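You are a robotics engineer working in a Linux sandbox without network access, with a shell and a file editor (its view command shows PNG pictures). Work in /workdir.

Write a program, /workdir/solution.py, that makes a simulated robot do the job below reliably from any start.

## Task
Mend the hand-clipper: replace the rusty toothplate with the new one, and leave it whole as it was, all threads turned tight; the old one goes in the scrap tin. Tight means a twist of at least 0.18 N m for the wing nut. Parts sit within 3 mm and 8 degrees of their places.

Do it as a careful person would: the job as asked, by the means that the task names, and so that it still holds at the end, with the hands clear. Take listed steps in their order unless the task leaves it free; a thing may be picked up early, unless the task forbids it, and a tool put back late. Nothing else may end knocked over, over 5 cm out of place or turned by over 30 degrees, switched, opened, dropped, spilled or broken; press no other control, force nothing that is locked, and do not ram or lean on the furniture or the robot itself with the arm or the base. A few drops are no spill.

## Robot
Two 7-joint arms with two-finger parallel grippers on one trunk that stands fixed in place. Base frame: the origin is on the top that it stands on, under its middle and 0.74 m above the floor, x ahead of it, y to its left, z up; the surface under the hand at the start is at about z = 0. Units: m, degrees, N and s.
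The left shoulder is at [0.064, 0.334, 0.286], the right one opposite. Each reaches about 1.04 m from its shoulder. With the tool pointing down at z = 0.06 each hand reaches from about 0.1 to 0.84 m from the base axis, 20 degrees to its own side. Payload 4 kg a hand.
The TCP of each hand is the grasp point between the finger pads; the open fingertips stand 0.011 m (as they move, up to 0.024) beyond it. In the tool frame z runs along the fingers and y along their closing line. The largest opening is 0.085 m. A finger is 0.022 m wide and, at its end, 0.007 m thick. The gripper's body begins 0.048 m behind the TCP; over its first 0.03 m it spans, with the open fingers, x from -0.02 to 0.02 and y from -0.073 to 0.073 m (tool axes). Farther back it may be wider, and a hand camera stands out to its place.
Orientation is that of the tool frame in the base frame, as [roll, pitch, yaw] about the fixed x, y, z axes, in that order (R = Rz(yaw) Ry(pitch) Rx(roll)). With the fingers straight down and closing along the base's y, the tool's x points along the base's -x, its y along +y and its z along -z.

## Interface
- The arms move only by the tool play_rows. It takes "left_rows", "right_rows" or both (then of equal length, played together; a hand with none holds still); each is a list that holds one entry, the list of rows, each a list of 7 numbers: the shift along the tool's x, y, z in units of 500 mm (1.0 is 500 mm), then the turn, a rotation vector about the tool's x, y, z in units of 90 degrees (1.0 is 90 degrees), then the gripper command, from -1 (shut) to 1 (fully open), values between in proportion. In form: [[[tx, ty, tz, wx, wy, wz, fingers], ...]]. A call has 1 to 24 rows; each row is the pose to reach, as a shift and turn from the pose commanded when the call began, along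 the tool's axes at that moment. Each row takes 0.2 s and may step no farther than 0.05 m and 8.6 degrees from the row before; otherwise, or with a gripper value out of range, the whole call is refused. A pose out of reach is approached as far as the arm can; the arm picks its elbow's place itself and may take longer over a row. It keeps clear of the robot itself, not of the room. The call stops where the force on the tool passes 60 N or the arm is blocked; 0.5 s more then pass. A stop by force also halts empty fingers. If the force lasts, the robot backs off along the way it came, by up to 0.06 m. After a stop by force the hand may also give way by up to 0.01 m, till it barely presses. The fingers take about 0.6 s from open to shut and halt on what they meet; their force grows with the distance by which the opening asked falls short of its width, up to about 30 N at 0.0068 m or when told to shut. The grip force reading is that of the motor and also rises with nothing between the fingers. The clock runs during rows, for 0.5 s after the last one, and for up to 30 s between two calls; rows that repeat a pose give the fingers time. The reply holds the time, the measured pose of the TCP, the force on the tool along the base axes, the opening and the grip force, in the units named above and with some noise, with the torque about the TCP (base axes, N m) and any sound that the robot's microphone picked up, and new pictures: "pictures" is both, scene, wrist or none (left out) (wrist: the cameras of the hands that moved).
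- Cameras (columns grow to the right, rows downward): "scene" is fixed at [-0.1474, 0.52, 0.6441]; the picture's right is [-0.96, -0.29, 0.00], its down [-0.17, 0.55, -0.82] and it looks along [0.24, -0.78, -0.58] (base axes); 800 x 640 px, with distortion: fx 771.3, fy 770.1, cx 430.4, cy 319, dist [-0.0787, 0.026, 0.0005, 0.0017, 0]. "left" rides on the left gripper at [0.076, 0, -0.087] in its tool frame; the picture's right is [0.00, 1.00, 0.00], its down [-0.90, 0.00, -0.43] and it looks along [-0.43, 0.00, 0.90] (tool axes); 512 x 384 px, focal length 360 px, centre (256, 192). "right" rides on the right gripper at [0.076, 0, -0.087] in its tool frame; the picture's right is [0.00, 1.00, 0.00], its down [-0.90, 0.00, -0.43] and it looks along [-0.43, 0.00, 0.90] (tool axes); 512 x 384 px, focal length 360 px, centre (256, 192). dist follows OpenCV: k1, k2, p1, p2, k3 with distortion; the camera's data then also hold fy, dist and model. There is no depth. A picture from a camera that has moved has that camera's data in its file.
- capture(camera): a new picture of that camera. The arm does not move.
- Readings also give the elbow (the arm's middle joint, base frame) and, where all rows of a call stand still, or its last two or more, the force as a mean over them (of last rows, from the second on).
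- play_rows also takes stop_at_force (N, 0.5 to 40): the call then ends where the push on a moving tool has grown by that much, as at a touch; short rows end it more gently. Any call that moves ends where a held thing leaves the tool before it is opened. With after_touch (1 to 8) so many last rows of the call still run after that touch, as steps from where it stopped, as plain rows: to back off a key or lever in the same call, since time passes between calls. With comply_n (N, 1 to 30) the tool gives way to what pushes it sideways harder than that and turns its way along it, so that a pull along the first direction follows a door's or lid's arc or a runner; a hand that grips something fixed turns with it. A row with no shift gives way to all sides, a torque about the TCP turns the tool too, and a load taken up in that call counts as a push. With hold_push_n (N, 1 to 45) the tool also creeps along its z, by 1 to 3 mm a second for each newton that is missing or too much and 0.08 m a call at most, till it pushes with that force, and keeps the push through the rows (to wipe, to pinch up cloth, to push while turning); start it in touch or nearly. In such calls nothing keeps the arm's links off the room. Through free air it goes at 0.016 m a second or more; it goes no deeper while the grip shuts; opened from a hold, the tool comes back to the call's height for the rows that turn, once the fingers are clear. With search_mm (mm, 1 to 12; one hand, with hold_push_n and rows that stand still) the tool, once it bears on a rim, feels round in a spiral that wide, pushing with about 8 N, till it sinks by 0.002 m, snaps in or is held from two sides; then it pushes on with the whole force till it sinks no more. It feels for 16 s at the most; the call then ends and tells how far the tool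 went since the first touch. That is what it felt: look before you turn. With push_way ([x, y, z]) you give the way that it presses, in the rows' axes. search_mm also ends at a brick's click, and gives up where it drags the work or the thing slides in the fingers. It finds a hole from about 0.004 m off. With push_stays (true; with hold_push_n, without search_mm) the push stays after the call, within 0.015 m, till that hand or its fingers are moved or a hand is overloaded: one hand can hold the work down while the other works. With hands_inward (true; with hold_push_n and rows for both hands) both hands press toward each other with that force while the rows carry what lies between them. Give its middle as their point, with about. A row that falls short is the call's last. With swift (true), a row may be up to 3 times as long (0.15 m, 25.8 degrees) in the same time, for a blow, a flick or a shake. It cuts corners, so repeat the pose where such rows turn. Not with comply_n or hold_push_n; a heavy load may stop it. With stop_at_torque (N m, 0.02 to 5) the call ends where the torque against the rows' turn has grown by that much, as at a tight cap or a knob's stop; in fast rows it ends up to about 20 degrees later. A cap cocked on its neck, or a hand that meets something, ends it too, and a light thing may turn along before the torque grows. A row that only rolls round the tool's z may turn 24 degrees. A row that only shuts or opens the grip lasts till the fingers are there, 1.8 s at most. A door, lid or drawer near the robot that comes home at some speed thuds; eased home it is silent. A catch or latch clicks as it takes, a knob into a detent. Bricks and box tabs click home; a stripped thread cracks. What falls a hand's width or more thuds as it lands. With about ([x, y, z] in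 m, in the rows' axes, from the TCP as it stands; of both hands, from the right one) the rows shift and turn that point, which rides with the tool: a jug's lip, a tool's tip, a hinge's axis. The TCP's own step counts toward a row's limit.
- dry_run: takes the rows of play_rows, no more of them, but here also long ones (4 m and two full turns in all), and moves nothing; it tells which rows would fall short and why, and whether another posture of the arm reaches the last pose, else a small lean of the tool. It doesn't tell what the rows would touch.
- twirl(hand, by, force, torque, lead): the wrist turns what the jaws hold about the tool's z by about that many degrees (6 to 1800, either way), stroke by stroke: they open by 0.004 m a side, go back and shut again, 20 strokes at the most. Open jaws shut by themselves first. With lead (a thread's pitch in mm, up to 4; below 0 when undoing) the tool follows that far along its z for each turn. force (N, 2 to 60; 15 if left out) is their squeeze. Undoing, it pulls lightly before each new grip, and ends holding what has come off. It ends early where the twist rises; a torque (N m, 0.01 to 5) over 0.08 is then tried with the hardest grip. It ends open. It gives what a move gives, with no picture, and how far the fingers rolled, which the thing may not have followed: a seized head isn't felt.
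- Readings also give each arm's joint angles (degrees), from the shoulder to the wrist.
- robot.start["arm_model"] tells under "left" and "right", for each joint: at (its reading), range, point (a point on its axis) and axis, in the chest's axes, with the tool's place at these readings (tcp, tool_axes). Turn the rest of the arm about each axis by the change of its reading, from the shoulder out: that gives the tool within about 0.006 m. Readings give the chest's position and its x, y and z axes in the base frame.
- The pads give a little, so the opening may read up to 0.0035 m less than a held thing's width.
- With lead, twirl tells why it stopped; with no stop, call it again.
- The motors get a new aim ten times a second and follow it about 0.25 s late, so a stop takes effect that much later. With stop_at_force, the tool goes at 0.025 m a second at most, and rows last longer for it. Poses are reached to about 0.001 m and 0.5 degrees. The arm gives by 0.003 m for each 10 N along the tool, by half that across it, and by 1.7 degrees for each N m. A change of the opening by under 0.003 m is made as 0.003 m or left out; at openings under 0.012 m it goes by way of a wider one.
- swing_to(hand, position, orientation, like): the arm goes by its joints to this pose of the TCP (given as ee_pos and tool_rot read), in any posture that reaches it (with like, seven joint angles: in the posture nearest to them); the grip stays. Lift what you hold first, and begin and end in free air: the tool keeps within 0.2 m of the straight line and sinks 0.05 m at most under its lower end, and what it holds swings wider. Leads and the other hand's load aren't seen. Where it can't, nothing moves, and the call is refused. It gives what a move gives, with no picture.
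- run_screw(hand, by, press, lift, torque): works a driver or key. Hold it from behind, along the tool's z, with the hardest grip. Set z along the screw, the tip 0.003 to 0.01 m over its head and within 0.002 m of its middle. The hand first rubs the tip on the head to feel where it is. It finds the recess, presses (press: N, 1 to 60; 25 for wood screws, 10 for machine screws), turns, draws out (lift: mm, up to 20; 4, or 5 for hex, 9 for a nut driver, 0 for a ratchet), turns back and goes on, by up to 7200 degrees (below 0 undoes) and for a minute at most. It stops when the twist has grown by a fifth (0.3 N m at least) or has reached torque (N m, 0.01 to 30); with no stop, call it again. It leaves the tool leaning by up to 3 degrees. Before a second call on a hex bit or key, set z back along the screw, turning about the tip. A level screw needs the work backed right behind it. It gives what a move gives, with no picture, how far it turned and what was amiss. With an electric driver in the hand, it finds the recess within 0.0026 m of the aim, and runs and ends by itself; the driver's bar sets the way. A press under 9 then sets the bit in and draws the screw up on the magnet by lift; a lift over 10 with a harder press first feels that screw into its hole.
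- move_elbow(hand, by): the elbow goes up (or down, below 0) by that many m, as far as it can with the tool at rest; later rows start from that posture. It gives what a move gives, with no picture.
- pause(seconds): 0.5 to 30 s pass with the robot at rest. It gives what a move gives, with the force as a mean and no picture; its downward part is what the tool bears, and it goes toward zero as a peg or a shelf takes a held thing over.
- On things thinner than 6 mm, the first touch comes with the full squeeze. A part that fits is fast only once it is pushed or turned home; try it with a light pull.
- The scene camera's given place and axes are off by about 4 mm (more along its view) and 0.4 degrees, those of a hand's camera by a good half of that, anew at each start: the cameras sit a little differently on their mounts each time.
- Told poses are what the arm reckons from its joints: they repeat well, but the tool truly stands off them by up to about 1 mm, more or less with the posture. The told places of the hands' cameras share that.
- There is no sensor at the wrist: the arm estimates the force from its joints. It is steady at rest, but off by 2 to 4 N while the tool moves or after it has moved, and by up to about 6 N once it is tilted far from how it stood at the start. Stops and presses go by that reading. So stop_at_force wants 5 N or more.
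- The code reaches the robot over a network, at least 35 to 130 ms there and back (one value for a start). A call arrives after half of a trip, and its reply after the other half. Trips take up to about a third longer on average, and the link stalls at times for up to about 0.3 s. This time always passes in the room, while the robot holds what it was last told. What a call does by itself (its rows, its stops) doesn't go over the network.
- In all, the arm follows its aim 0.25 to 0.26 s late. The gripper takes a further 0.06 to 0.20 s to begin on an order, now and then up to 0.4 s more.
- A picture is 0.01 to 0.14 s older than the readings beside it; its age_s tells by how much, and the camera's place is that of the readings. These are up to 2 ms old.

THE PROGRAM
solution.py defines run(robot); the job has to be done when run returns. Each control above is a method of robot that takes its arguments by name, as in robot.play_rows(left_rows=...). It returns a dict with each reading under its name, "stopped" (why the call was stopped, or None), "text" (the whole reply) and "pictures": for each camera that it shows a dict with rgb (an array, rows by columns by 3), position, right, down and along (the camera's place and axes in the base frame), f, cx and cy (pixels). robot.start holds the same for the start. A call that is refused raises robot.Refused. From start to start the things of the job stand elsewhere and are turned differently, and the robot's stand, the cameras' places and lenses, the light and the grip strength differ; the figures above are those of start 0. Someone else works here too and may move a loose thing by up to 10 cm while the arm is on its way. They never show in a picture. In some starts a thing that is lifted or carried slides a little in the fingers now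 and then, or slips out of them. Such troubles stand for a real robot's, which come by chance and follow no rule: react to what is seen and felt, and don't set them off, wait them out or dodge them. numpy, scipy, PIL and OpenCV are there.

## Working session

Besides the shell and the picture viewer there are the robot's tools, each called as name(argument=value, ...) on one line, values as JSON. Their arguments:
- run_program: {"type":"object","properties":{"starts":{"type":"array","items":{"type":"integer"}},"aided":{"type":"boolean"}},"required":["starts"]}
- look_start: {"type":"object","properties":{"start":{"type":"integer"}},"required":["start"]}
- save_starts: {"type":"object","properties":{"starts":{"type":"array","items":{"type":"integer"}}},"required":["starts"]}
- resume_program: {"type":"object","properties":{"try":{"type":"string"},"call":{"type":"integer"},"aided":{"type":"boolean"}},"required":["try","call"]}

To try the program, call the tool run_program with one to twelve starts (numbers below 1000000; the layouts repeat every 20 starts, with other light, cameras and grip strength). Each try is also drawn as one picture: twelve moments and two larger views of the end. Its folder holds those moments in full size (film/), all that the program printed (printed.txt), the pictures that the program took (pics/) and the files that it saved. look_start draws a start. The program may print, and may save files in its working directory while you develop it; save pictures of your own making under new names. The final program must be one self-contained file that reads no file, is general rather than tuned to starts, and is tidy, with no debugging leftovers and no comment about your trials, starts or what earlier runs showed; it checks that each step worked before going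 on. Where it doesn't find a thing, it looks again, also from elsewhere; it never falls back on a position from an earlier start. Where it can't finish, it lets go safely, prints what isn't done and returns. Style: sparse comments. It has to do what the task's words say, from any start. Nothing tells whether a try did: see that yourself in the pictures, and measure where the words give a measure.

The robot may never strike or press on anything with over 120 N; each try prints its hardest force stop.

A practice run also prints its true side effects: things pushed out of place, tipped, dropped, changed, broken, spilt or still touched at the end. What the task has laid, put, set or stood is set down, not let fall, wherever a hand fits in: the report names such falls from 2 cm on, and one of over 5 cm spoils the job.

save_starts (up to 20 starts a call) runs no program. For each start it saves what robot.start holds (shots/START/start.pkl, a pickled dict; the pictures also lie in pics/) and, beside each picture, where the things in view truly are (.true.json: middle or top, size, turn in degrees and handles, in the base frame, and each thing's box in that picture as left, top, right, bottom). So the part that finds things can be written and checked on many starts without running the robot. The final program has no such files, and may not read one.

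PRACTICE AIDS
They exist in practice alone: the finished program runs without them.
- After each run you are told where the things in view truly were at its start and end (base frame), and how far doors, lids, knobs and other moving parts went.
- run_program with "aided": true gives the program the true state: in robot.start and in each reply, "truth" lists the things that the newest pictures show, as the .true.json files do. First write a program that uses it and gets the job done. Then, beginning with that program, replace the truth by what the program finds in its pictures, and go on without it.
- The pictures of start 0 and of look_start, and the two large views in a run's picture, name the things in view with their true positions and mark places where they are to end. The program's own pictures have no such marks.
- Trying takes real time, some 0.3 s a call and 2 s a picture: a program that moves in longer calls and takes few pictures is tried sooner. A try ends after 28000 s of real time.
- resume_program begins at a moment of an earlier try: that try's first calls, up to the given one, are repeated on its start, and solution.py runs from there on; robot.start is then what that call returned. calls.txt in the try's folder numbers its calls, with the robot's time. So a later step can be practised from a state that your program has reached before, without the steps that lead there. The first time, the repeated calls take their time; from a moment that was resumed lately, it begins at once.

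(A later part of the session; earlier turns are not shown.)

```bash
cd /workdir; wc -l src/*.py; cat /tmp/ed.py; cat dev/build.sh; cat src/f3_find.py
```

```text
  170 src/a_geometry.py
  269 src/b_vision.py
   41 src/c_models.py
  176 src/d_arm.py
  114 src/e_bench.py
   94 src/f1_parts.py
  148 src/f2_move.py
  226 src/f3_find.py
  203 src/f4_hand.py
  318 src/g_job.py
 1759 total
def sub(f, a, b, n=1):
    s = open(f).read(); assert s.count(a) >= 1, (f, a[:60]); assert n != 1 or s.count(a) == 1, (f, a[:60], s.count(a))
    open(f, 'w').write(s.replace(a, b))
def cut(f, a, b, new):
    s = open(f).read(); assert s.count(a) == 1, (f, a, s.count(a)); i = s.index(a); j = s.index(b, i + 1) if b else len(s)
    open(f, 'w').write(s[:i] + new + s[j:])
A, B, C, D, E_, F1, F2, F3, F4, G = ['/workdir/src/' + x for x in ('a_geometry.py', 'b_vision.py', 'c_models.py', 'd_arm.py', 'e_bench.py', 'f1_parts.py', 'f2_move.py', 'f3_find.py', 'f4_hand.py', 'g_job.py')]
#!/bin/bash
# build.sh [state.sv,state.sv...|-] [extra.py] ; env STOP=k
cd /workdir; cat src/*.py dev/hook.py dev/hook2.py > solution.py
if [ -n "$1" ] && [ "$1" != "-" ]; then python - "$1" >> solution.py <<'Q'
import sys, base64, zlib, pickle
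out = []
for f in sys.argv[1].split(','):
    b = open(f, 'rb').read(); out.append(base64.b64encode(zlib.compress(b))); print(f, 'resume at call', pickle.loads(b)['call'], file=sys.stderr)
print('RESUME =', repr(out))
Q
fi
[ -n "$2" ] && cat "$2" >> solution.py
[ -n "$STOP" ] && echo "STOP = $STOP" >> solution.py
python -m py_compile solution.py


LEVEL, FREE = (3, 3, 0, 0, 0, 5), (3, 3, 3, 6, 6, 6)


class Finder(Mover):
    """Finds the things in the hand camera's pictures."""
    surveyed = False

    def screens(self, part):
        """The other things that may hide some of this one."""
        return [(s, T) for s, T in self.things(part) if norm(apply(T, s.middle) - part.middle) < s.radius + part.shape.radius + 40]

    def showing(self, part, picture):
        """The spring's outline shows best by its colour."""
        return picture.painted(self.bench.blueness(picture)) if part is self.spring else picture

    def miss(self, part, why):
        part.lost = True
        raise Trouble(f'the {part.name} {why}')

    def find_tin(self, pictures, least=0.3):
        fits = []
        for picture in pictures:
            mask = ndimage.binary_fill_holes(self.bench.red(picture) | self.bench.rusty(picture))
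            mask = cv2.erode(mask.astype(np.uint8), np.ones((21, 21), np.uint8)) > 0
            fits += [fit(TIN, T, [picture], (8, 8, 0, 0, 0, 8), others=[(p.shape, p.place) for p in self.cargo()]) + (score,)
                     for score, T in sweep(TIN, np.eye(4), picture, mask, 2, 180)]
        T, score, _ = max(fits, key=lambda f: f[1] + f[2], default=(None, 0, 0))
        if score > least:
            self.tin = T
            self.bench.explain(TIN.solids, T)
        return score > least

    def find_clipper(self, pictures):
        for picture in pictures:
            mask = cv2.morphologyEx(self.bench.odd(picture, 31, 12).astype(np.uint8), cv2.MORPH_CLOSE, np.ones((61, 61), np.uint8))
            for _, T in sweep(CLIPPER, np.eye(4), picture, ndimage.binary_fill_holes(mask), 3):
                T, score = fit(CLIPPER, T, [picture], (8, 8, 0, 0, 0, 8))
                if score > 0.5:
                    self.block = T
                    self.bench.explain(BLOCK.solids, T)
                    return True
        return False

    def survey(self):
        arm, idle = self.arm, self.idle
        idle.move(raised(idle.aim, max(340 - idle.aim[2, 3], 0)))
        now = bearing(idle.aim[:3, 3] - SHOULDERS['right'])
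        for way in (now, -80):
            idle.move(tool_pose(SHOULDERS['right'] + turn(UP * way) @ (300, 0, 114), heading(idle.aim) + way - now))
        idle.raise_elbow()
        self.rest = idle.aim, idle.joints
        arm.move(uplifted(arm.aim, 340))
        pictures = self.tour()
        self.bench = Bench(pictures)
        if not (self.find_clipper(pictures[::-1]) and self.find_tin(pictures)):
            raise Trouble('the clipper or the tin is not to be seen')
        for part in self.parts[:-1]:
            part.set(self.block)
        close = [self.view(apply(self.block, (0, -15, 40)), 215, yaw_of(self.block) + yaw) for yaw in (90, 0, 180, 255)]
        arm.mount, self.block = calibrate(BLOCK, self.block, close + pictures, (COVER, HANDLE, LEVER, PLATE, WASHER, NUT))
        for part in self.parts[:-1]:
            part.set(self.block)
            part.fitted = True
        self.spring.set(self.block, self.lever)
        self.find_tin(pictures)
        self.chart(close + pictures, self.new)
        self.new.lost = not self.search(self.new, pictures)
        self.surveyed = True

    def chart(self, pictures, sought):
        for picture in pictures:
            self.bench.carve(picture, [apply(T, solid) for shape, T in self.things(sought, *self.cargo()) for solid in shape.solids])

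    def strange(self, part, picture):
        """Pixels of low things other than the known ones."""
        if part is self.spring:
            return self.bench.blue(picture) & self.bench.odd(picture, 8)
        mask = self.bench.odd(picture, 8, 2) & (self.bench.at(self.bench.widen(self.bench.heights, 15), picture.spots(8)) < 130)
        for shape, T in self.things(*self.kin(part)):
            mask &= ~picture.cover(shape.solids, T, 0)
        return mask

    def search(self, part, pictures):
        """Looks all over these pictures for a part that stands on the table."""
        shape = part.shape
        fits = [fit(shape, T, [p], LEVEL) for p in pictures for _, T in sweep(shape, lying(shape, np.eye(4)), p, self.strange(part, p), 5)]
        fits = sorted([f for f in fits if f[1] > 0.45], key=lambda f: -f[1])[:8]
        fits = [fit(shape, T, pictures, LEVEL, others=self.things(part)) for T, _ in fits]
        T, score = max(fits, key=lambda f: f[1], default=(None, 0))
        if score > 0.3:
            part.set(T)
            self.bench.explain(shape.solids, T)
        return score > 0.3

    def spot(self, part, picture):
        """Looks for a part round its last known place."""
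        guesses, slack, picture = [part.place], LEVEL, self.showing(part, picture)
        if not (part.fitted or part.astray):
            mask = picture.cover([part.shape.middle + box(-10, 10, -10, 10, -1, 1)], part.place, 0)
            guesses += [T for _, T in sweep(part.shape, part.place, picture, mask, 6, 360 // len(part.turns))]
        elif part.fitted and part is self.nut:
            guesses, slack = [self.block @ flat(0, 0, z, yaw) for z in (0, 2.5, 5, 7.5) for yaw in range(0, 180, 15)], (0.1, 0.1, 2, 0, 0, 8)
        T, score = max((fit(part.shape, T, [picture], slack, others=self.screens(part)) for T in guesses), key=lambda f: f[1])
        seen = self.hued(part, T, picture) if part is self.spring else score > (0.25 if part.astray else 0.4)
        if seen:
            part.set(T, part.carrier)
        return seen

    def blobs(self, part, pictures, last):
        """Where these pictures show something that is not on the map, the nearest to the last place first."""
        found = []
        for picture in pictures:
            mask = self.strange(part, picture) & ~picture.cover(ROBOT, np.eye(4), 0)
            mask = cv2.erode(mask.astype(np.uint8), np.ones((3, 3) if part is self.spring else (9, 9), np.uint8))
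            _, _, stats, middles = cv2.connectedComponentsWithStats(mask)
            for area, pixel in zip(stats[1:, cv2.CC_STAT_AREA], middles[1:]):
                spot = picture.ground(pixel, 8)
                if 50 < area * picture.scale(spot) ** 2 < 5000 and norm(spot - picture.eye) < 700 and all(norm(spot - s) > 30 for s in found):
                    found.append(spot)
        return sorted((s for s in found if part.place is None or not self.bench.at(self.bench.heights, s)), key=lambda s: norm(s - last))

    def leads(self, part):
        """Places worth a close look, and how far round each to look."""
        last, reach = self.block[:3, 3] if part.place is None else part.middle, 15 + part.shape.radius
        last = np.array([*last[:2], min(last[2], 20)])
        for spot in self.blobs(part, [self.view(last, 360)], last)[:1]:
            yield spot, reach
        yield last, 130
        for spot in self.blobs(part, self.tour(), last)[:5]:
            yield spot, reach
        yield apply(self.block, (0, -45, 30)), 130
        yield self.tin[:3, 3], 80

    def hued(self, part, T, picture):
        """Whether the picture shows the part's colour there."""
        shape = part.shape
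        if part is self.spring:
            points = apply(T, np.vstack([shape.middle + (shape.corners - shape.middle) * share for share in (0.3, 0.55, 0.8)]))
            columns, rows = picture.project(points[picture.sees(points, self.things(part))]).round().astype(int).T
            return self.bench.blue(picture)[rows, columns].sum() > max(0.55 * len(rows), 5)
        rust = self.bench.rusty(picture)[picture.cover(shape.solids, T, 0)].sum() * picture.scale(apply(T, shape.middle)) ** 2
        return shape is not PLATE or (rust > 130) == (part is self.old)

    def plausible(self, part, T, picture):
        inner = apply(T, part.shape.inner)
        buried = inner[:, 2] < -1
        for shape, S in self.things(*self.kin(part)):
            buried |= shape.depth(apply(inv(S), inner)) > 0.5
        return buried.mean() < 0.12 and self.hued(part, T, picture)

    def discern(self, part, target, reach, pictures):
        """The pose near the target, however the part leans and whatever it lies on, that best fits these pictures, and its score."""
        shape, others, shown = part.shape, self.things(*self.kin(part)), [self.showing(part, p) for p in pictures]
        under = self.bench.tops([apply(T, s) for other, T in others for s in other.solids])
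        odd = self.bench.blue(pictures[0]) if part is self.spring else self.bench.odd(pictures[0], 8, 6)
        if part is self.old:
            odd &= ndimage.binary_dilation(self.bench.rusty(pictures[0]), iterations=5)
        masks = {}
        for z in (0, 32, 58):
            spots = pictures[0].spots(z + 6)
            borne = self.bench.at(under, spots) < 25 if z == 0 else self.bench.at(self.bench.widen(under, 9), spots) > z - 12
            masks[z] = odd & borne & (norm((spots - target)[..., :2], axis=2) < reach)
        attitudes, best = part.attitudes(), (None, 0.0)

        def fitted(guesses):
            fits = [fit(shape, T, shown, FREE, others=others) for T in guesses]
            return sorted((f for f in fits if f[1] > 0.15 and self.plausible(part, f[0], pictures[0])), key=lambda f: -f[1])
        for some in (attitudes[:1], attitudes[1:6], attitudes[6:14], attitudes[14:]):
            rough = [fit(shape, T, shown[:1], FREE) for attitude in some for z, mask in masks.items()
                     for _, T in sweep(shape, lying(shape, attitude, z), shown[0], mask, 4, stride=3)]
            for found in fitted(triangulate(shape, T, shown) for T, score in rough if score > 0.27)[:3]:
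                while (better := fitted(variants(shape, found[0], shown, 8))) and better[0][1] > found[1] + 0.005:
                    found = better[0]
                best = max(best, found, key=lambda f: f[1])
                if best[1] > (0.47 if part.long else 0.55):
                    return best
        return best

    def recover(self, part):
        """Finds a part that has been moved or has fallen, and how it lies."""
        for target, reach in self.leads(part):
            yaw, way, pictures = heading(self.arm.aim), np.sign(self.arm.joints[6]) or 1, []
            for swing in (0, 65, 130):
                pictures.append(self.view(target, 225, yaw + way * swing, pictures))
            if norm(target - self.tin[:3, 3]) < 130:
                self.find_tin(pictures, 0.45)
            self.chart(pictures, part)
            if part is self.spring:
                pictures.sort(key=lambda p: -self.strange(part, p).sum())
            T, score = self.discern(part, target, reach, pictures)
            if score > (0.33 if part is self.spring else 0.4):
                break
        else:
            part.searches += 1
            raise Trouble(f'the {part.name} is not to be seen')
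        shape, part.searches = part.shape, 0
        T = min((T @ part.turned(0, roll) for roll in part.rolls), key=tilt_of)
        low = apply(T, shape.corners)[:, 2].min()
        standing = tilt_of(T) < (25 if part is self.spring else 8) and low < 2.5
        if standing:
            T = centred(shape, lying(shape, flat(0, 0, 0, yaw_of(T))), apply(T, shape.middle))
            T = fit(shape, T, [self.showing(part, p) for p in pictures], LEVEL, others=self.things(*self.kin(part)))[0]
        part.set(lying(shape, T) if low < 2 else raised(T, -0.8))
        self.bench.explain(shape.solids, part.place)
        part.fitted = part.sits(self.lever.place if part is self.spring else self.block, 10 if part is self.nut else 2)
        part.lost, part.faulty, part.astray = False, False, not (standing or part.fitted)
        if part is self.spring and part.fitted:
            part.set(self.lever.place, self.lever)
        if part is self.lever and not self.sprung(pictures):
            self.spring.lost = True

    def sprung(self, pictures):
        """Whether the spring, if it is thought to ride in the lever, is seen there. It may have slid along its trough."""
        spring, lever = self.spring, self.lever
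        if spring.carrier is not lever:
            return True
        shown, others = [self.showing(spring, p) for p in pictures], self.things(spring)
        T, score = max((fit(SPRING, lever.place @ flat(x, 0), shown, (3, 0.7, 0.7, 0, 0, 0), lever.place, others) for x in (0, -4, -8, -12)),
                       key=lambda f: f[1])
        out = -(inv(lever.place) @ T)[0, 3]
        spring.fitted = score > 0.33 and any(self.hued(spring, T, p) for p in pictures) and not (lever.fitted and out > 2.7)
        spring.faulty = spring.fitted and not lever.fitted and out > 1.3
        spring.set(T if spring.faulty else lever.place, lever if spring.fitted else None)
        return spring.fitted
```

```bash
cd /workdir; cat src/g_job.py
```

```text
PITCH, TWIST = 1.0, 0.55
SHIFTS = ((0, 0), (0, -1.1), (-1.1, 0), (0, 1.1), (1.1, 0), (1.3, -1.3), (-1.3, -1.3), (-1.3, 1.3), (1.3, 1.3))


def rolled(T, by, lead, pace):
    shares = np.linspace(0, 1, int(np.ceil(abs(by) / pace)) + 1)[1:]
    return between(T, raised(T, lead * by / 360), by, shares)


class Job(Handler):
    tight = scrapped = inspected = False

    def window(self):
        """The lower end of the half turn of the wrist that is freest over the stud."""
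        relief, body = self.bench.relief([], 12), hand_points(self.nut.usual.opening)
        grips = {yaw: self.block @ self.nut.usual.grip(yaw) for yaw in range(-90, 300, 15)}
        rolls = {yaw: posture(grips[90])[1] + 90 - yaw for yaw in grips}
        costs = {yaw: self.hardship(T, relief, body, 8) + max(abs(rolls[yaw]) - 120, 0) / 4 + 1e5 * (abs(rolls[yaw]) > 160) for yaw, T in grips.items()}
        return yaw_of(self.block) + min(range(-90, 120, 15), key=lambda low: sum(costs[low + a] for a in range(0, 181, 15)) + abs(low) / 50)

    def roll(self, by, lead=0.0, pace=15, **options):
        return self.arm.play(rolled(self.arm.aim, by, lead, pace), **options)

    def comes_off(self):
        """A light pull on the nut."""
        arm, T = self.arm, self.arm.aim
        z = max(arm.tool[2, 3], T[2, 3])
        arm.move(raised(T, z + 4 - T[2, 3]), hold=1)
        free = arm.tool[2, 3] > z + 2.3
        if not free:
            arm.move(T)
        return free

    def regrip(self, by):
        back = [self.arm.aim] + rolled(self.arm.aim, by, 0, 22.5)
        if self.arm.play(back + back[-1:] * 2, [self.nut.usual.opening] * (len(back) + 1) + [0]):
            raise Trouble('the fingers do not get round the wing nut')
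        self.shut(self.nut)

    def grasp_nut(self, low):
        """Takes the nut on the stud with the wrist in the half turn from low."""
        nut = self.nut
        nut.pinch = nut.usual
        self.reach_for(nut, lambda _: self.block @ nut.usual.grip(low + 90 - yaw_of(self.block)))
        grip = nut.usual.grip(next(yaw for yaw in nut.usual.yaws if (yaw_of(nut.place) + yaw - low + 10) % 360 < 180))
        self.approach(nut, nut.place @ grip)
        self.shut(nut)
        return grip

    def unscrew(self):
        nut, arm, low = self.nut, self.arm, self.window()
        grip = self.grasp_nut(low)
        self.tight = False
        for _ in range(26):
            self.roll(90 - wrap(heading(arm.aim) - low - 90), PITCH)
            if arm.aim[2, 3] > grip[2, 3] + 3 and self.comes_off():
                nut.set(arm.tool @ inv(grip), arm)
                nut.held, nut.fitted, nut.faulty = imprint(NUT, nut.place, arm.picture(), ()), False, False
                return self.go(raised(arm.aim, 10))
            self.regrip(-180)
        raise Trouble('the wing nut does not come off')

    def start_nut(self):
        nut, arm, low = self.nut, self.arm, self.window()
        for _ in self.entries(nut, [low + 180 - heading(self.holding(nut, self.block))]):
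            arm.move(raised(arm.aim, -1.5))
            self.roll(-180, PITCH, 12)
            if not self.comes_off():
                self.let_go(nut)
                nut.fitted = True
                return
            self.go(raised(arm.aim, 3))
            self.roll(180)
        raise Trouble('the wing nut does not catch the thread')

    def tighten(self):
        """Half turns till the wrist feels the twist rise, then small steps, with the twist measured at rest."""
        nut, arm, low = self.nut, self.arm, self.window()
        lowest = self.grasp_nut(low)[2, 3] - 0.5
        slack, steps = arm.twist(), 0
        for _ in range(70):
            room = 90 + wrap(heading(arm.aim) - low - 90)
            if room < 12:
                self.regrip(180)
            elif not steps:
                steps = 12 * bool(self.roll(-room, PITCH * (arm.aim[2, 3] > lowest), stop_at_torque=0.45))
            else:
                self.roll(-12)
                steps, twist = steps - 1, arm.twist()
                slack = min(slack, twist - 0.1) if steps == 11 else slack
                if twist - slack > TWIST or arm.width > nut.usual.width + 2.5 and twist - slack > TWIST / 2:
                    self.tight = True
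                    self.roll(1.5)
                    return self.let_go(nut)
        raise Trouble('the wing nut does not get tight')

    def look_at_tin(self):
        for distance in (260, 420):
            picture = self.view(self.tin[:3, 3], distance)
            if self.find_tin([picture]):
                return picture
        self.find_tin(self.tour())
        raise Trouble('the tin is not where it was')

    def scrap(self):
        part = self.old
        for _ in range(3):
            before = self.tin
            self.hover(self.holding(part, self.in_tin(part)), 90)
            if not self.find_tin([self.arm.picture()]):
                self.look_at_tin()
            if norm(self.tin[:3, 3] - before[:3, 3]) < 10:
                break
        self.set_down(part, self.in_tin(part))
        self.go(raised(self.arm.aim, 30))
        self.check_tin()

    def check_tin(self):
        picture = self.look_at_tin()
        rust = self.bench.rusty(picture) & picture.cover(TIN.solids[:1], raised(self.tin, 4), 0)
        self.scrapped = rust.sum() * picture.scale(self.tin[:3, 3]) ** 2 > 220
        if not self.scrapped:
            self.miss(self.old, 'is not in the tin')
        self.old.set(centred(PLATE, self.old.place, picture.ground(np.median(np.argwhere(rust), 0)[::-1], 8)))

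    def in_tin(self, part):
        relief, body = self.bench.relief(self.things(*self.cargo()), 6), hand_points(part.pinch.opening)
        options = []
        for swing in range(-180, 180, 20):
            for tilt in (0, -12, 12, -22, 22, -32, 32):
                T = centred(part.shape, lying(part.shape, tool_pose((0, 0, 0), heading(self.arm.aim) + swing, tilt) @ part.offset, 4), self.tin[:3, 3])
                options.append((2 * self.hardship(self.holding(part, T), relief, body, -3) + min(tilt_of(T), 40) + abs(tilt) / 9 + abs(swing) / 30, T))
        return min(options, key=lambda o: o[0])[1]

    def sight(self, part):
        picture = self.arm.picture()
        others = self.things()[2:]
        self.block = fit(BLOCK, self.block, [picture], (1, 1, 0, 0, 0, 0.3), self.block, others, (3, 2, 1.5, 1, 0.8))[0]
        self.regard(part, picture)

    def entries(self, part, turns):
        """Lowers the hole of the held part onto the stud or the pins, each time a little elsewhere; gives its turn on the block."""
        arm = self.arm
        relief, body = self.bench.relief([], 12), hand_points(part.pinch.width)

        def tool(dz, yaw, shift=(0, 0)):
            return self.holding(part, self.block @ flat(*shift, part.entry + dz) @ part.turned(yaw))
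        yaw = min(turns, key=lambda t: self.hardship(tool(-part.entry, t), relief, body, 8) + abs(arm.spin(tool(0, t))) / 40)
        self.travel(tool(14, yaw))
        self.sight(part)
        for shift in SHIFTS:
            self.go(tool(3, yaw, shift), hold=1)
            self.sight(part)
            self.go(tool(3, yaw, shift))
            if arm.settle(tool(3, yaw, shift), apply(part.offset, (0, 0, STUD_TOP - part.entry)), 0.25):
                arm.move(tool(-14 if part is self.nut else -min(part.entry, 7), yaw, shift), pace=1.5, stop_at_force=11 if part in (self.cover, self.washer) else 5)
                if part is self.nut or arm.tool[2, 3] < tool(-3.5, yaw)[2, 3]:
                    yield yaw
            self.go(raised(arm.aim, 5))

    def press(self, T, shift):
        """Shifts the held part, and lowers it till it is borne. Returns how far over T the tool then stands."""
        arm, goal = self.arm, pose(self.block[:3, :3] @ (*shift, 0)) @ T
        if any(shift):
            arm.move(raised(goal, arm.tool[2, 3] - goal[2, 3]), hold=1)
        arm.move(raised(goal, -2), pace=1.5, stop_at_force=5)
        return arm.tool[2, 3] - T[2, 3]

    def put_on(self, part):
        arm = self.arm
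        yaw = next(self.entries(part, part.turns), None)
        if yaw is None:
            raise Trouble(f'the {part.name} does not go on')
        seat = self.block @ part.turned(yaw)
        T = raised(arm.aim, self.holding(part, seat)[2, 3] - arm.aim[2, 3])
        if arm.aim[2, 3] > T[2, 3] + 4:
            arm.move(raised(T, 3), pace=4, stop_at_force=8)
        for shift in SHIFTS[:5]:
            if (high := self.press(T, shift)) < 0.9:
                break
        if part.bias or any(shift):
            high = self.press(T, (0, part.bias))
        if high > (2 if part.slid or part.failures > 1 else 1.1):
            part.failures += 1
            if part.failures > 1 and part is not self.new:
                self.stack()[-1 if part.failures == 2 else 0].faulty = True
            raise Trouble(f'the {part.name} does not go home')
        self.let_go(part)
        part.set(seat)
        part.fitted = True
        arm.move(raised(arm.aim, 20), 85)
        picture = arm.picture()
        if not self.spot(part, picture):
            self.miss(part, 'is not seen in its place')
        part.faulty = not part.sits(self.block)
        if part is self.spring and not part.faulty:
            part.set(self.lever.place, self.lever)
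        if part is self.lever and not part.faulty and not self.sprung([picture]):
            self.miss(self.spring, 'is not in its place')

    def tuck(self):
        """Pushes the spring back along its trough, with the other finger behind the lever's stop."""
        lever, pinch = self.lever, Pinch((1, -20.5, 46.5), (90, 270), 30, 58)
        lever.pinch, reliefs = pinch, [self.bench.relief(self.things(*self.kin(lever)), margin) for margin in (3, 12)]
        grips = [pinch.grip(yaw, tilt) for tilt in (0, -12, 12, -22, 22) for yaw in pinch.yaws]
        self.approach(lever, self.reach_for(lever, lambda _: min((lever.place @ g for g in grips), key=lambda T: self.effort(T, pinch, *reliefs))))
        for opening in (44, 38, 34, pinch.width):
            self.arm.grip(opening)
        self.let_go(lever)
        picture = self.arm.picture()
        if not (self.spot(lever, picture) and self.sprung([picture])):
            self.miss(self.spring, 'is not in its place')
        if self.spring.faulty:
            self.spring.failures += 1
            self.spring.faulty = self.spring.failures < 2

    def find(self, part):
        """A rusty plate that has fallen into the tin is set down anew once, and else left there."""
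        self.recover(part)
        if part is self.nut:
            self.tight = False
        if part is self.old and (np.abs(apply(inv(self.tin), part.middle)) < (50, 38, 22)).all():
            part.failures += 1
            self.scrapped, part.astray = part.failures > 1, part.failures < 2

    def inspect(self):
        if self.old.failures < 2:
            self.check_tin()
        if not any(self.spot(self.nut, self.view(self.nut.middle, 215, yaw_of(self.block) + yaw)) for yaw in (90, 270)):
            self.miss(self.nut, 'is not seen in its place')
        self.nut.faulty = self.nut.place[2, 3] > 3
        self.inspected = not self.nut.faulty

    def order(self):
        return [p for p in (self.new, self.handle, self.lever, self.spring, self.cover, self.washer, self.nut) if p.carrier is not self.lever]

    def stack(self):
        return [p for p in [self.old] + self.order() if p.fitted]

    def next_step(self):
        """What is to be done now, as its name, a method and the method's arguments."""
        if not self.surveyed:
            return 'find the things', self.survey
        for part in self.parts:
            if part.carrier is self.idle:
                return f'take back the {part.name}', self.take_back, part
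        order, stack = self.order(), self.stack()
        held = next((p for p in self.parts if p.carrier is self.arm), None)
        lost = min((p for p in self.parts if p.lost), key=lambda p: p.searches, default=None)
        stray = max((p for p in self.parts if p.astray and not p.lost), key=lambda p: p.middle[2], default=None)
        if lost and not (lost.searches and (held or stray)):
            return f'find the {lost.name}', self.find, lost
        sound = stack == order[:len(stack)] and not any(p.faulty for p in stack)
        wanted = stray or (None if not sound else self.old if not self.scrapped else order[len(stack)] if stack != order else None)
        if held is self.old:
            return 'put the rusty toothplate in the tin', self.scrap
        if held and held is wanted and self.straight:
            return (f'put on the {held.name}', self.start_nut) if held is self.nut else (f'put on the {held.name}', self.put_on, held)
        if held:
            return (f'turn over the {held.name}', self.turn_over, held) if held.overturned() else (f'lay the {held.name} aside', self.park, held)
        if self.spring.faulty and self.spring.carrier is self.lever and not stray:
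            return 'push the spring back', self.tuck
        if wanted:
            return f'pick up the {wanted.name}', self.pick, wanted
        if not sound:
            return ('unscrew the wing nut', self.unscrew) if stack[-1] is self.nut else (f'take off the {stack[-1].name}', self.pick, stack[-1])
        if not self.tight:
            return 'tighten the wing nut', self.tighten
        if not self.inspected:
            return 'look the work over', self.inspect
        return None

    def mend(self, trouble):
        """Gets the hand into free air again."""
        self.straight = False
        for part in self.parts:
            if part.astray or part.carrier in (self.arm, self.idle) and isinstance(trouble, Slipped):
                part.set(part.place)
                part.lost, part.fitted = True, False
        if not any(part.carrier is self.idle for part in self.parts):
            self.retire()
        if not self.cargo():
            self.arm.grip(max(self.arm.opening, min(self.arm.width + 12, 85)))
        if self.arm.move(raised(self.arm.aim, np.clip(135 - self.arm.aim[2, 3], 0, 60)), pace=5, stop_at_force=20) == 'short' and self.bench:
            self.edge_away()

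    def attempt(self, name, step, *arguments):
        try:
            self.limber()
            step(*arguments)
            return True
        except (Trouble, self.arm.robot.Refused) as trouble:
            print(f'{name}: {trouble}')
            self.mend(trouble)
            return False

    def work(self):
        failed = []
        for _ in range(150):
            step = self.next_step()
            if not step or failed.count(step[0]) >= 6 or len(failed) >= 25:
                break
            if not self.attempt(*step):
                failed.append(step[0])
        for part in self.parts:
            if part.carrier is self.arm:
                self.attempt(f'lay the {part.name} aside', self.park, part)
            if (hand := part.carrier) in (self.arm, self.idle):
                hand.move(raised(hand.aim, -hand.aim[2, 3]), pace=4, stop_at_force=6)
                hand.grip(part.pinch.opening)
        self.arm.move(raised(self.arm.aim, max(200 - self.arm.aim[2, 3], 0)))
        print(f'Not done: {step[0]}, and what follows it.' if step else 'The clipper is mended.')


def run(robot):
    Job(robot).work()
```

```bash
cd /workdir; cat src/e_bench.py src/f1_parts.py src/f2_move.py
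```

```text
POLE = np.array([(0, 0, 110), (-54, 0, 310), (-215, 0, 900)], float)
ROBOT = [cylinder(0, 0, 52, 0, 90), box(-110, 77, -32, 32, 90, 112), *(np.vstack([circle(*a, 22), circle(*b, 22)]) for a, b in zip(POLE, POLE[1:])),
         cylinder(60, 330, 58, 0, 900), cylinder(60, -330, 76, 0, 900)]
BODY = Shape([cylinder(0, 0, 46, z - 30, z, 16) for z in range(-68, -310, -40)] + [box(40, 97, -49, 49, -117, -70)], step=8).points


def hand_points(opening):
    return np.vstack([hand_shape(opening).points, BODY])


def strain(T):
    """Zero where the left arm holds this pose with ease; more near its limits, the trunk or the other arm, or with a straight wrist."""
    room, roll, elbow, wrist = posture(T)
    forearm = elbow + np.linspace(0, 1, 12)[:, None] * (wrist - elbow)
    gap = norm(np.cross(forearm - POLE[0], unit(POLE[2] - POLE[0])), axis=1).min()
    bend = np.cross(unit(wrist - elbow), T[:3, 2]) @ unit(np.cross(UP, wrist - SHOULDERS['left']))
    crowding = max(100 - gap, 0) + max(170 - norm((wrist - SHOULDERS['right'])[:2]), 0)
    return max(25 - room, 0) + 40 * max(-12 - room, 0) + max(abs(roll) - 165, 0) + crowding + 60 * max(0.3 - bend, 0) * (T[2, 2] > -0.94)


def uplifted(T, z):
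    """T raised toward the height z, as far as the left arm reaches."""
    least = min(posture(T)[0], 0)
    while T[2, 3] < z - 0.1 and posture(raised(T, 5))[0] > least:
        T = raised(T, min(z - T[2, 3], 5))
    return T


class Bench:
    """A map of the table: how high whatever stands on it may reach."""
    CELL, CORNER, SIZE, TALL = 3.0, np.array([-160.0, -560.0]), (300, 380), 300.0

    def __init__(self, pictures):
        tints = np.vstack([p.tint[::4, ::4].reshape(-1, 3) for p in pictures])
        self.wood = np.median(tints[tints[:, 0] > np.percentile(tints[:, 0], [10, 85]).mean()], 0)
        self.free, self.known = np.zeros((int(self.TALL) // 10, *self.SIZE), bool), np.zeros(self.SIZE, bool)
        self.centres = np.dstack([*np.indices(self.SIZE) * self.CELL + self.CORNER[:, None, None], np.zeros(self.SIZE)])
        for picture in pictures:
            self.carve(picture)
        self.explain(ROBOT[:4], np.eye(4))

    def wooden(self, picture):
        warm, purple, light = np.moveaxis(picture.tint - self.wood, 2, 0)
        return (warm > -0.2) & (warm < 0.3) & (np.abs(purple) < 0.11) & (light > -0.9)

    def red(self, picture):
        warm, purple, _ = np.moveaxis(picture.tint - self.wood, 2, 0)
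        return (warm > 0.1) & (purple > 0.4)

    def rusty(self, picture):
        warm, purple, _ = np.moveaxis(picture.tint - self.wood, 2, 0)
        return (warm > 0.2) & (purple > 0.08) & (warm - purple > -0.05)

    def blueness(self, picture):
        return cv2.morphologyEx(np.clip(self.wood[0] - picture.tint[..., 0], 0, 1).astype(np.float32), cv2.MORPH_CLOSE, np.ones((5, 5), np.uint8))

    def blue(self, picture):
        return self.blueness(picture) > 0.8

    def carve(self, picture, low=()):
        """Wherever the camera sees the bare top, the way there is free; so is the air over low solids that stand clear of all else."""
        bare = cv2.morphologyEx(self.wooden(picture).astype(np.uint8), cv2.MORPH_OPEN, np.ones((5, 5), np.uint8))
        _, labels, stats, _ = cv2.connectedComponentsWithStats(bare)
        hand, wide_hand = (picture.cover(hand_solids(picture.width), picture.tool, grow) for grow in (2, 8))
        top = (bare > 0) & (stats[:, cv2.CC_STAT_AREA] > 0.06 * bare.size)[labels] & ~hand
        near, labels = picture.cover(low, np.eye(4), 8), cv2.connectedComponents((~top & ~wide_hand).astype(np.uint8))[1]
        alone = (np.bincount(labels.ravel(), near.ravel()) > 0.9 * np.bincount(labels.ravel()))[labels] & near & ~wide_hand
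        masks = [cv2.copyMakeBorder(cv2.medianBlur(m.astype(np.uint8), 5)[1:-1, 1:-1], 1, 1, 1, 1, cv2.BORDER_CONSTANT) for m in (top, top | alone)]
        for z in range(0, int(min(self.TALL, picture.eye[2] - 60)), 10):
            self.free[z // 10] |= picture.sample(masks[z >= 90], picture.project(self.centres + UP * z)) > 0
        self.level()

    def level(self):
        """Builds up from the table what may be solid: a thing may lean, but nothing floats."""
        layer = foot = ~(self.free[0] | self.known)
        self.heights = np.zeros(self.SIZE, np.float32)
        for k, free in enumerate(self.free):
            layer = (self.widen(layer.astype(np.uint8), 6) > 0) & foot & ~free
            self.heights[layer] = 10 * (k + 1)

    def cells(self, points):
        return np.clip(((points[..., :2] - self.CORNER) / self.CELL).round().astype(int), 0, np.array(self.SIZE) - 1)

    def at(self, relief, points):
        i = self.cells(points)
        return relief[i[..., 0], i[..., 1]]

    def tops(self, solids):
        tops = np.zeros(self.SIZE, np.float32)
        for solid in sorted(solids, key=lambda s: s[:, 2].max()):
            cv2.fillConvexPoly(tops, cv2.convexHull(self.cells(solid)[:, ::-1].astype(np.int32)), float(solid[:, 2].max()))
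        return tops

    def widen(self, relief, margin):
        return cv2.dilate(relief, cv2.getStructuringElement(cv2.MORPH_ELLIPSE, (2 * round(margin / self.CELL) + 1,) * 2))

    def explain(self, solids, T):
        """A thing of known shape stands here, and is kept track of by itself from now on."""
        self.known |= self.widen(self.tops([apply(T, s) for s in solids]), 12) > 0
        self.level()

    def relief(self, things, margin):
        return self.widen(np.maximum(self.heights, self.tops(ROBOT + [apply(T, s) for shape, T in things for s in shape.solids])), margin)

    def clearance(self, relief, points):
        return (points[..., 2] - self.at(relief, points)).min()

    def odd(self, picture, z, grow=0):
        """Pixels that show something low other than the bare top."""
        mask = cv2.dilate((~self.wooden(picture)).astype(np.uint8), np.ones((2 * grow + 1,) * 2, np.uint8)) > 0
        low = self.at(cv2.dilate(cv2.erode(self.heights, np.ones((5, 5), np.uint8)), np.ones((9, 9), np.uint8)), picture.spots(z)) < z + 110
        return mask & low & ~picture.cover(hand_solids(picture.width), picture.tool, 3)


class Pinch:
    """A way to take a part: where the fingertips go, at which yaws, the part's width there and the opening for it."""

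    def __init__(self, tip, yaws, width, opening):
        self.tip, self.yaws, self.width, self.opening = np.array(tip, float), yaws, width, opening

    def grip(self, yaw, tilt=0):
        return tool_pose(self.tip + UP * 10 * abs(np.sin(np.radians(tilt))), yaw, tilt) @ flat(0, 0, -finger_reach(self.width))


class Part:
    """entry: how far over its seat its hole meets the stud or pins. pinches: for when it stands upright, the usual one first.
    others: for when it has fallen (on a long part, from its middle to its tail). turns, rolls: turns about z and x that leave it the same.
    play: by how much it may sit turned. bias: how far forward it is best seated."""

    def __init__(self, name, shape, entry, pinches, others, turns=(0,), rolls=(0,), play=6, bias=0.0):
        self.name, self.shape, self.entry, self.turns, self.rolls, self.play, self.bias = name, shape, entry, turns, rolls, play, bias
        self.pinches, self.others = [Pinch(*p) for p in pinches], [Pinch(*p) for p in others]
        self.usual = self.pinches[0]
        self.pinch, self.held, self.carrier, self.offset = self.usual, shape, None, None
        self.fitted = self.faulty = self.lost = self.astray = self.slid = False
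        self.failures = self.searches = 0
        self.long, self.withdrawal = shape.radius > 60, flat(0, 0, -1.2 * shape.radius)

    @property
    def place(self):
        return self.offset if self.carrier is None else self.carrier.place @ self.offset

    @property
    def middle(self):
        return apply(self.place, self.shape.middle)

    def set(self, place, carrier=None):
        self.carrier, self.offset = carrier, place if carrier is None else inv(carrier.place) @ place

    def grips(self):
        """Ways to take it as it lies: how awkward each is, its pinch, and the tool's pose on the part."""
        if self.fitted:
            yield from ((0, self.usual, self.usual.grip(yaw)) for yaw in self.usual.yaws)
            return
        for pinch in self.pinches:
            for yaw, tilt in itertools.product(pinch.yaws, (0, -12, 12, -22, 22, -32, 32, -42)):
                yield abs(tilt) + 20 * (bool(tilt) or pinch is not self.usual), pinch, pinch.grip(yaw, tilt)
        for k, pinch in enumerate(self.others):
            if self.long:
                tip, way = apply(self.place, pinch.tip), bearing(self.place[:3, :3] @ turn(UP * pinch.yaws[0])[:, 0])
                for yaw, tilt in itertools.product((way, way + 180), range(-36, 37, 12)):
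                    yield 70 + 30 * k + abs(tilt), pinch, inv(self.place) @ tool_pose(tip, yaw, tilt) @ flat(0, 0, 3 - finger_reach(pinch.width))
                continue
            for yaw, tilt, side, depth in itertools.product(pinch.yaws, range(-180, 180, 12), (-8, -4, 0, 4, 8), (2, 4, 7)):
                yield 90 - 6 * min(depth, 11 - abs(side)), pinch, tool_pose(pinch.tip, yaw, tilt) @ flat(side, 0, depth - finger_reach(pinch.width))

    def attitudes(self):
        """The ways it may lean, the likeliest first."""
        tilts, downs = (15, 30, 163) if self.long else (25, 110, 55, 85, 145), []
        leans = [turn(turn(UP * way) @ (tilt, 0, 0)) @ -UP for tilt in tilts for way in range(0, 360, 45)]
        for down in [-UP] + self.shape.rests() + leans:
            if all(angle(turn(UP * yaw) @ down, other) > 10 for yaw in self.turns for other in downs):
                downs.append(down)
        return [pose(R=align(down, -UP)) for down in downs]

    def righted(self, grip, pinch):
        """The most upright pose in which it can be laid down with this grip, by a hand at yaw 0. A long part is laid level."""
        hand = apply(grip, hand_points(pinch.opening))
        poses = [lying(self.shape, tool_pose((0, 0, 0), 0, tilt) @ inv(grip)) for tilt in range(-55, 45, 5)]
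        T = min(poses, key=lambda T: (abs(90 - angle(T[:3, 1], UP)) if self.long else tilt_of(T)) + 30 * max(-1.5 - apply(T, hand)[:, 2].min(), 0))
        return T if tilt_of(T) > 10 else lying(self.shape, flat(0, 0, 0, yaw_of(T)))

    def overturned(self):
        """Whether it is a long part, held by its middle, that would not come to lie upright."""
        return self.long and self.pinch is self.others[0] and tilt_of(self.righted(inv(self.offset), self.pinch)) > 50

    def turned(self, yaw, roll=0):
        return about(self.shape.middle, turn(UP * yaw) @ turn([roll, 0, 0]))

    def sits(self, seat, high=2.0):
        off = inv(seat) @ self.place
        gap, yaw = apply(off, self.shape.middle) - self.shape.middle, min(abs(wrap(yaw_of(off) - t)) for t in self.turns)
        return norm(gap[:2]) < 2.7 and abs(gap[2]) < high and tilt_of(off) < 7 and yaw < self.play


def lying(shape, T, z=0.0):
    return raised(T, z - apply(T, shape.corners)[:, 2].min())


def centred(shape, T, spot):
    return flat(*(spot - apply(T, shape.middle))[:2]) @ T


def toothplate(name):
    return Part(name, PLATE, 6, [((0, 18.4, 40.5), (270, 90), 11.6, 24), ((0, 18.4, 40.5), (0, 180), 10.1, 22)],
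                [((0, 20, 36.4), (90, 270), 42.2, 56), ((0, 21.3, 36.4), (0, 180), 24.4, 38)], bias=1.0)


LOOSE = 19  # a loose thing may have been moved anywhere
HOME = tool_pose((350, 50, 430), 60), (44, 20, 0, 60, 0, 100, posture(tool_pose((350, 50, 430), 60))[1])
SURVEY = [(380, 0, 400, 0, -15), (400, 230, 400, 30, -15), (350, 200, 400, 180, 0), (330, 20, 400, 180, -5),
          (450, -110, 370, 180, -12), (365, -180, 370, 180, -12), (300, -130, 400, 180, -10), (240, -120, 400, 90, -22)]


class Mover:
    """Knows the things on the bench, and steers the left hand between them."""

    def __init__(self, robot):
        self.arm, self.idle = Arm(robot, 'left'), Arm(robot, 'right')
        every = range(0, 360, 30)
        self.nut = Part('wing nut', NUT, 8, [((0, 0, 72.5), (0, 180), 14, 45)],
                        [((0, 0, 84.5), (90, 270), 32, 46), ((0, 0, 74.5), (0, 180), 14, 28)], (0, 180), play=180)
        self.washer = Part('washer', WASHER, 16, [((0, 0, 63.4), every, 20, 34)], [((0, 0, 65.9), every, 20, 30)], every, (0, 180), play=180)
        self.cover = Part('head cover', COVER, 30, [((0, 0, 50), (90, 270), 42.8, 57)],
                          [((0, 0, 53), (90, 270), 42.8, 57), ((0, -1.5, 58), (0, 180), 56.9, 72)], bias=0.5)
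        self.spring = Part('spring', SPRING, 7, [((0, -20.5, 52.3), (90, 270), 24, 33)],
                           [((0, -20.5, 50.5), (0, 180), 12, 24), ((0, -20.5, 50.5), (90, 270), 24, 33)], (0, 180), range(0, 360, 5), play=10)
        self.lever = Part('finger lever', LEVER, 36.5, [((17.2, -48, 42.9), (287.3,), 9.3, 20)],
                          [((x, y, 46.9), (yaw,), 9.3, 18) for x, y, yaw in ((17.2, -48, 287.3), (30.6, -92, 281), (32.5, -116, 267))])
        self.handle = Part('thumb handle', HANDLE, 43, [((-14.5, -47, 36.5), (252.7,), 9.3, 20)],
                           [((x, y, 40.4), (yaw,), 9.3, 18) for x, y, yaw in ((-14.5, -47, 252.7), (-28.3, -92, 259), (-30.5, -116, 272))],
                           bias=-0.7)
        self.old, self.new = toothplate('rusty toothplate'), toothplate('new toothplate')
        self.parts = [self.nut, self.washer, self.cover, self.lever, self.spring, self.handle, self.old, self.new]
        self.bench = self.block = self.tin = self.rest = None
        self.tours = 0

    def kin(self, part):
        return [part] + [p for p in self.parts if p.carrier is part]

    def cargo(self):
        return [q for p in self.parts if p.carrier is self.arm for q in self.kin(p)]

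    def things(self, *skip):
        things = [(BLOCK, self.block), (TIN, self.tin)] + [(p.shape, p.place) for p in self.parts if p not in skip and not p.lost]
        return [(shape, T) for shape, T in things if T is not None]

    def body(self, opening):
        """Points of the hand and of what it holds, in the tool's frame."""
        return np.vstack([hand_points(opening)] + [apply(inv(self.arm.tool) @ p.place, p.shape.points) for p in self.cargo()])

    def go(self, T, opening=None, **options):
        if self.arm.move(T, opening, **options):
            raise Trouble('the arm did not get where it was sent')

    def limber(self):
        """Brings the elbow up, and the whole arm back to its usual posture if need be."""
        arm = self.arm
        arm.raise_elbow()
        if arm.askew():
            for z in (200, 300, 400):
                if arm.move(raised(arm.aim, max(z - arm.aim[2, 3], 0))) and abs(arm.joints[6]) > 170:
                    arm.move(headed(arm.aim, heading(arm.aim) + 60 * np.sign(arm.joints[6])), stop_at_force=10)
                arm.raise_elbow()
            if arm.askew() and arm.aim[2, 3] > 150:
                arm.swing(*HOME)

    def routes(self, T):
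        """Ways to T as a first pose and legs with their turns: straight, or ever higher, turning on the way or at one point of it."""
        start, spin = self.arm.aim, self.arm.spin(T)
        yield start, [(T, spin)]
        for z in np.arange(max(start[2, 3], T[2, 3]), 430, 14):
            A, B = uplifted(start, z), uplifted(T, z)
            yield A, [(B, spin)]
            for via in (A, B, tool_pose((320, 0, z), 0), tool_pose(B[:3, 3], 0)):
                yield A, [(headed(via, heading(A)), 0), (headed(via, heading(B)), spin), (B, 0)]

    def travel(self, T, opening=None):
        arm = self.arm
        relief, body = np.maximum(self.bench.relief(self.things(*self.cargo()), 12), LOOSE), self.body(opening or arm.width)
        room, best = min(posture(arm.aim)[0], posture(T)[0], 0) - 10, None
        for first, legs in self.routes(T):
            spans = [(A, B, spin) for A, (B, spin) in zip([first] + [B for B, _ in legs], legs)]
            poses = [P for span in spans for P in between(*span, np.linspace(0, 1, 30))]
            if all(self.bench.clearance(relief, apply(P, body)) > 8 for P in poses):
                reached = all(posture(P)[0] > room for P in poses)
                if reached or not best:
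                    best = first, legs, spans
                if reached:
                    break
        if not best:
            self.edge_away()
            raise Trouble('there is no free way')
        first, legs, spans = best
        if self.cargo():
            return self.carry([first] + [P for span in spans for P in strides(*span, 25)], T, relief, body)
        if first[2, 3] > arm.aim[2, 3] + 1:
            self.go(first)
        if opening and opening < arm.opening:
            arm.grip(opening)
        for B, spin in legs + [(T, 0)]:
            if not np.allclose(B, arm.aim, atol=0.01):
                self.go(B, opening, spin=spin)

    def edge_away(self):
        """A guarded step sideways, into more room."""
        relief, body = self.bench.relief(self.things(*self.cargo()), 18), self.body(85)
        steps = [pose(turn(UP * way) @ (40, 0, 0)) @ self.arm.aim for way in range(0, 360, 30)]
        self.arm.move(min(steps, key=lambda T: self.hardship(T, relief, body) + norm((T - HOME[0])[:2, 3]) / 4), pace=5, stop_at_force=8)

    def carry(self, route, T, relief, body):
        """Follows a free route as low as the things under it allow, since the load may slip."""
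        ends = self.arm.aim[2, 3], T[2, 3]
        lows = [raised(P, max(14 - self.bench.clearance(relief, apply(P, body)), min(ends) - P[2, 3])) for P in route]
        needs = np.array([ends[0], *((low if posture(low)[0] > -10 else P)[2, 3] for low, P in zip(lows, route)), ends[1]])
        ramps = 30 * np.maximum(np.abs(np.arange(len(needs)) - np.arange(1, len(route) + 1)[:, None]) - 1, 0)
        route = [raised(P, min(z - P[2, 3], 0)) for P, z in zip(route, (needs - ramps).max(1))]
        if self.arm.play(strides(self.arm.aim, route[0], 0, 40) + route[1:] + strides(route[-1], T, 0, 40)):
            raise Trouble('the arm did not get where it was sent')

    def hardship(self, T, relief, body, gap=0.5):
        return strain(T) + 20 * np.clip(gap - self.bench.clearance(relief, apply(T, body)), 0, 50)

    def hover(self, T, least, openings=(None,)):
        """Go to the lowest roomy place over T."""
        relief = self.bench.relief(self.things(*self.cargo()), 12)
        for height in range(least, 300, 15):
            for opening in openings:
                if self.bench.clearance(relief, apply(raised(T, height), self.body(opening or self.arm.width))) > 8:
                    return self.travel(raised(T, height), opening)
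        raise Trouble('there is no room for the hand')

    def view(self, target, distance, yaw=None, taken=()):
        """A picture of the target, from the handiest side or from about that yaw, and unlike those already taken."""
        relief, body = self.bench.relief(self.things(*self.cargo()), 18), self.body(85)
        yaw = heading(self.arm.aim) if yaw is None else yaw
        options = [(abs(wrap(y - yaw)) / 4 + abs(slant - GAZE) + far / 2, view_pose(target, y, distance + far, slant))
                   for y in range(0, 360, 15) for slant in (GAZE, 12, 0, 38, 50) for far in (0, 50, 120)]
        options = [(cost + sum(3 * max(22 - angle(apply(T, LENS) - target, p.eye - target), 0) for p in taken), T) for cost, T in options]
        T = min(options, key=lambda o: o[0] + 3 * self.hardship(o[1], relief, body, 12))[1]
        self.travel(T, None if self.cargo() else 85)
        return self.arm.picture()

    def tour(self):
        arm, pictures, shift = self.arm, [], (0, 30, -30)[self.tours % 3]
        self.tours += 1
        if self.bench:
            self.travel(tool_pose((380, 0, 400), heading(arm.aim)))
        for x, y, z, yaw, tilt in SURVEY:
            T = tool_pose((x + shift, y - shift, z), yaw, tilt)
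            arm.move(T, None if self.cargo() else 85, spin=arm.spin(T))
            arm.raise_elbow()
            pictures.append(arm.picture())
        return pictures
```

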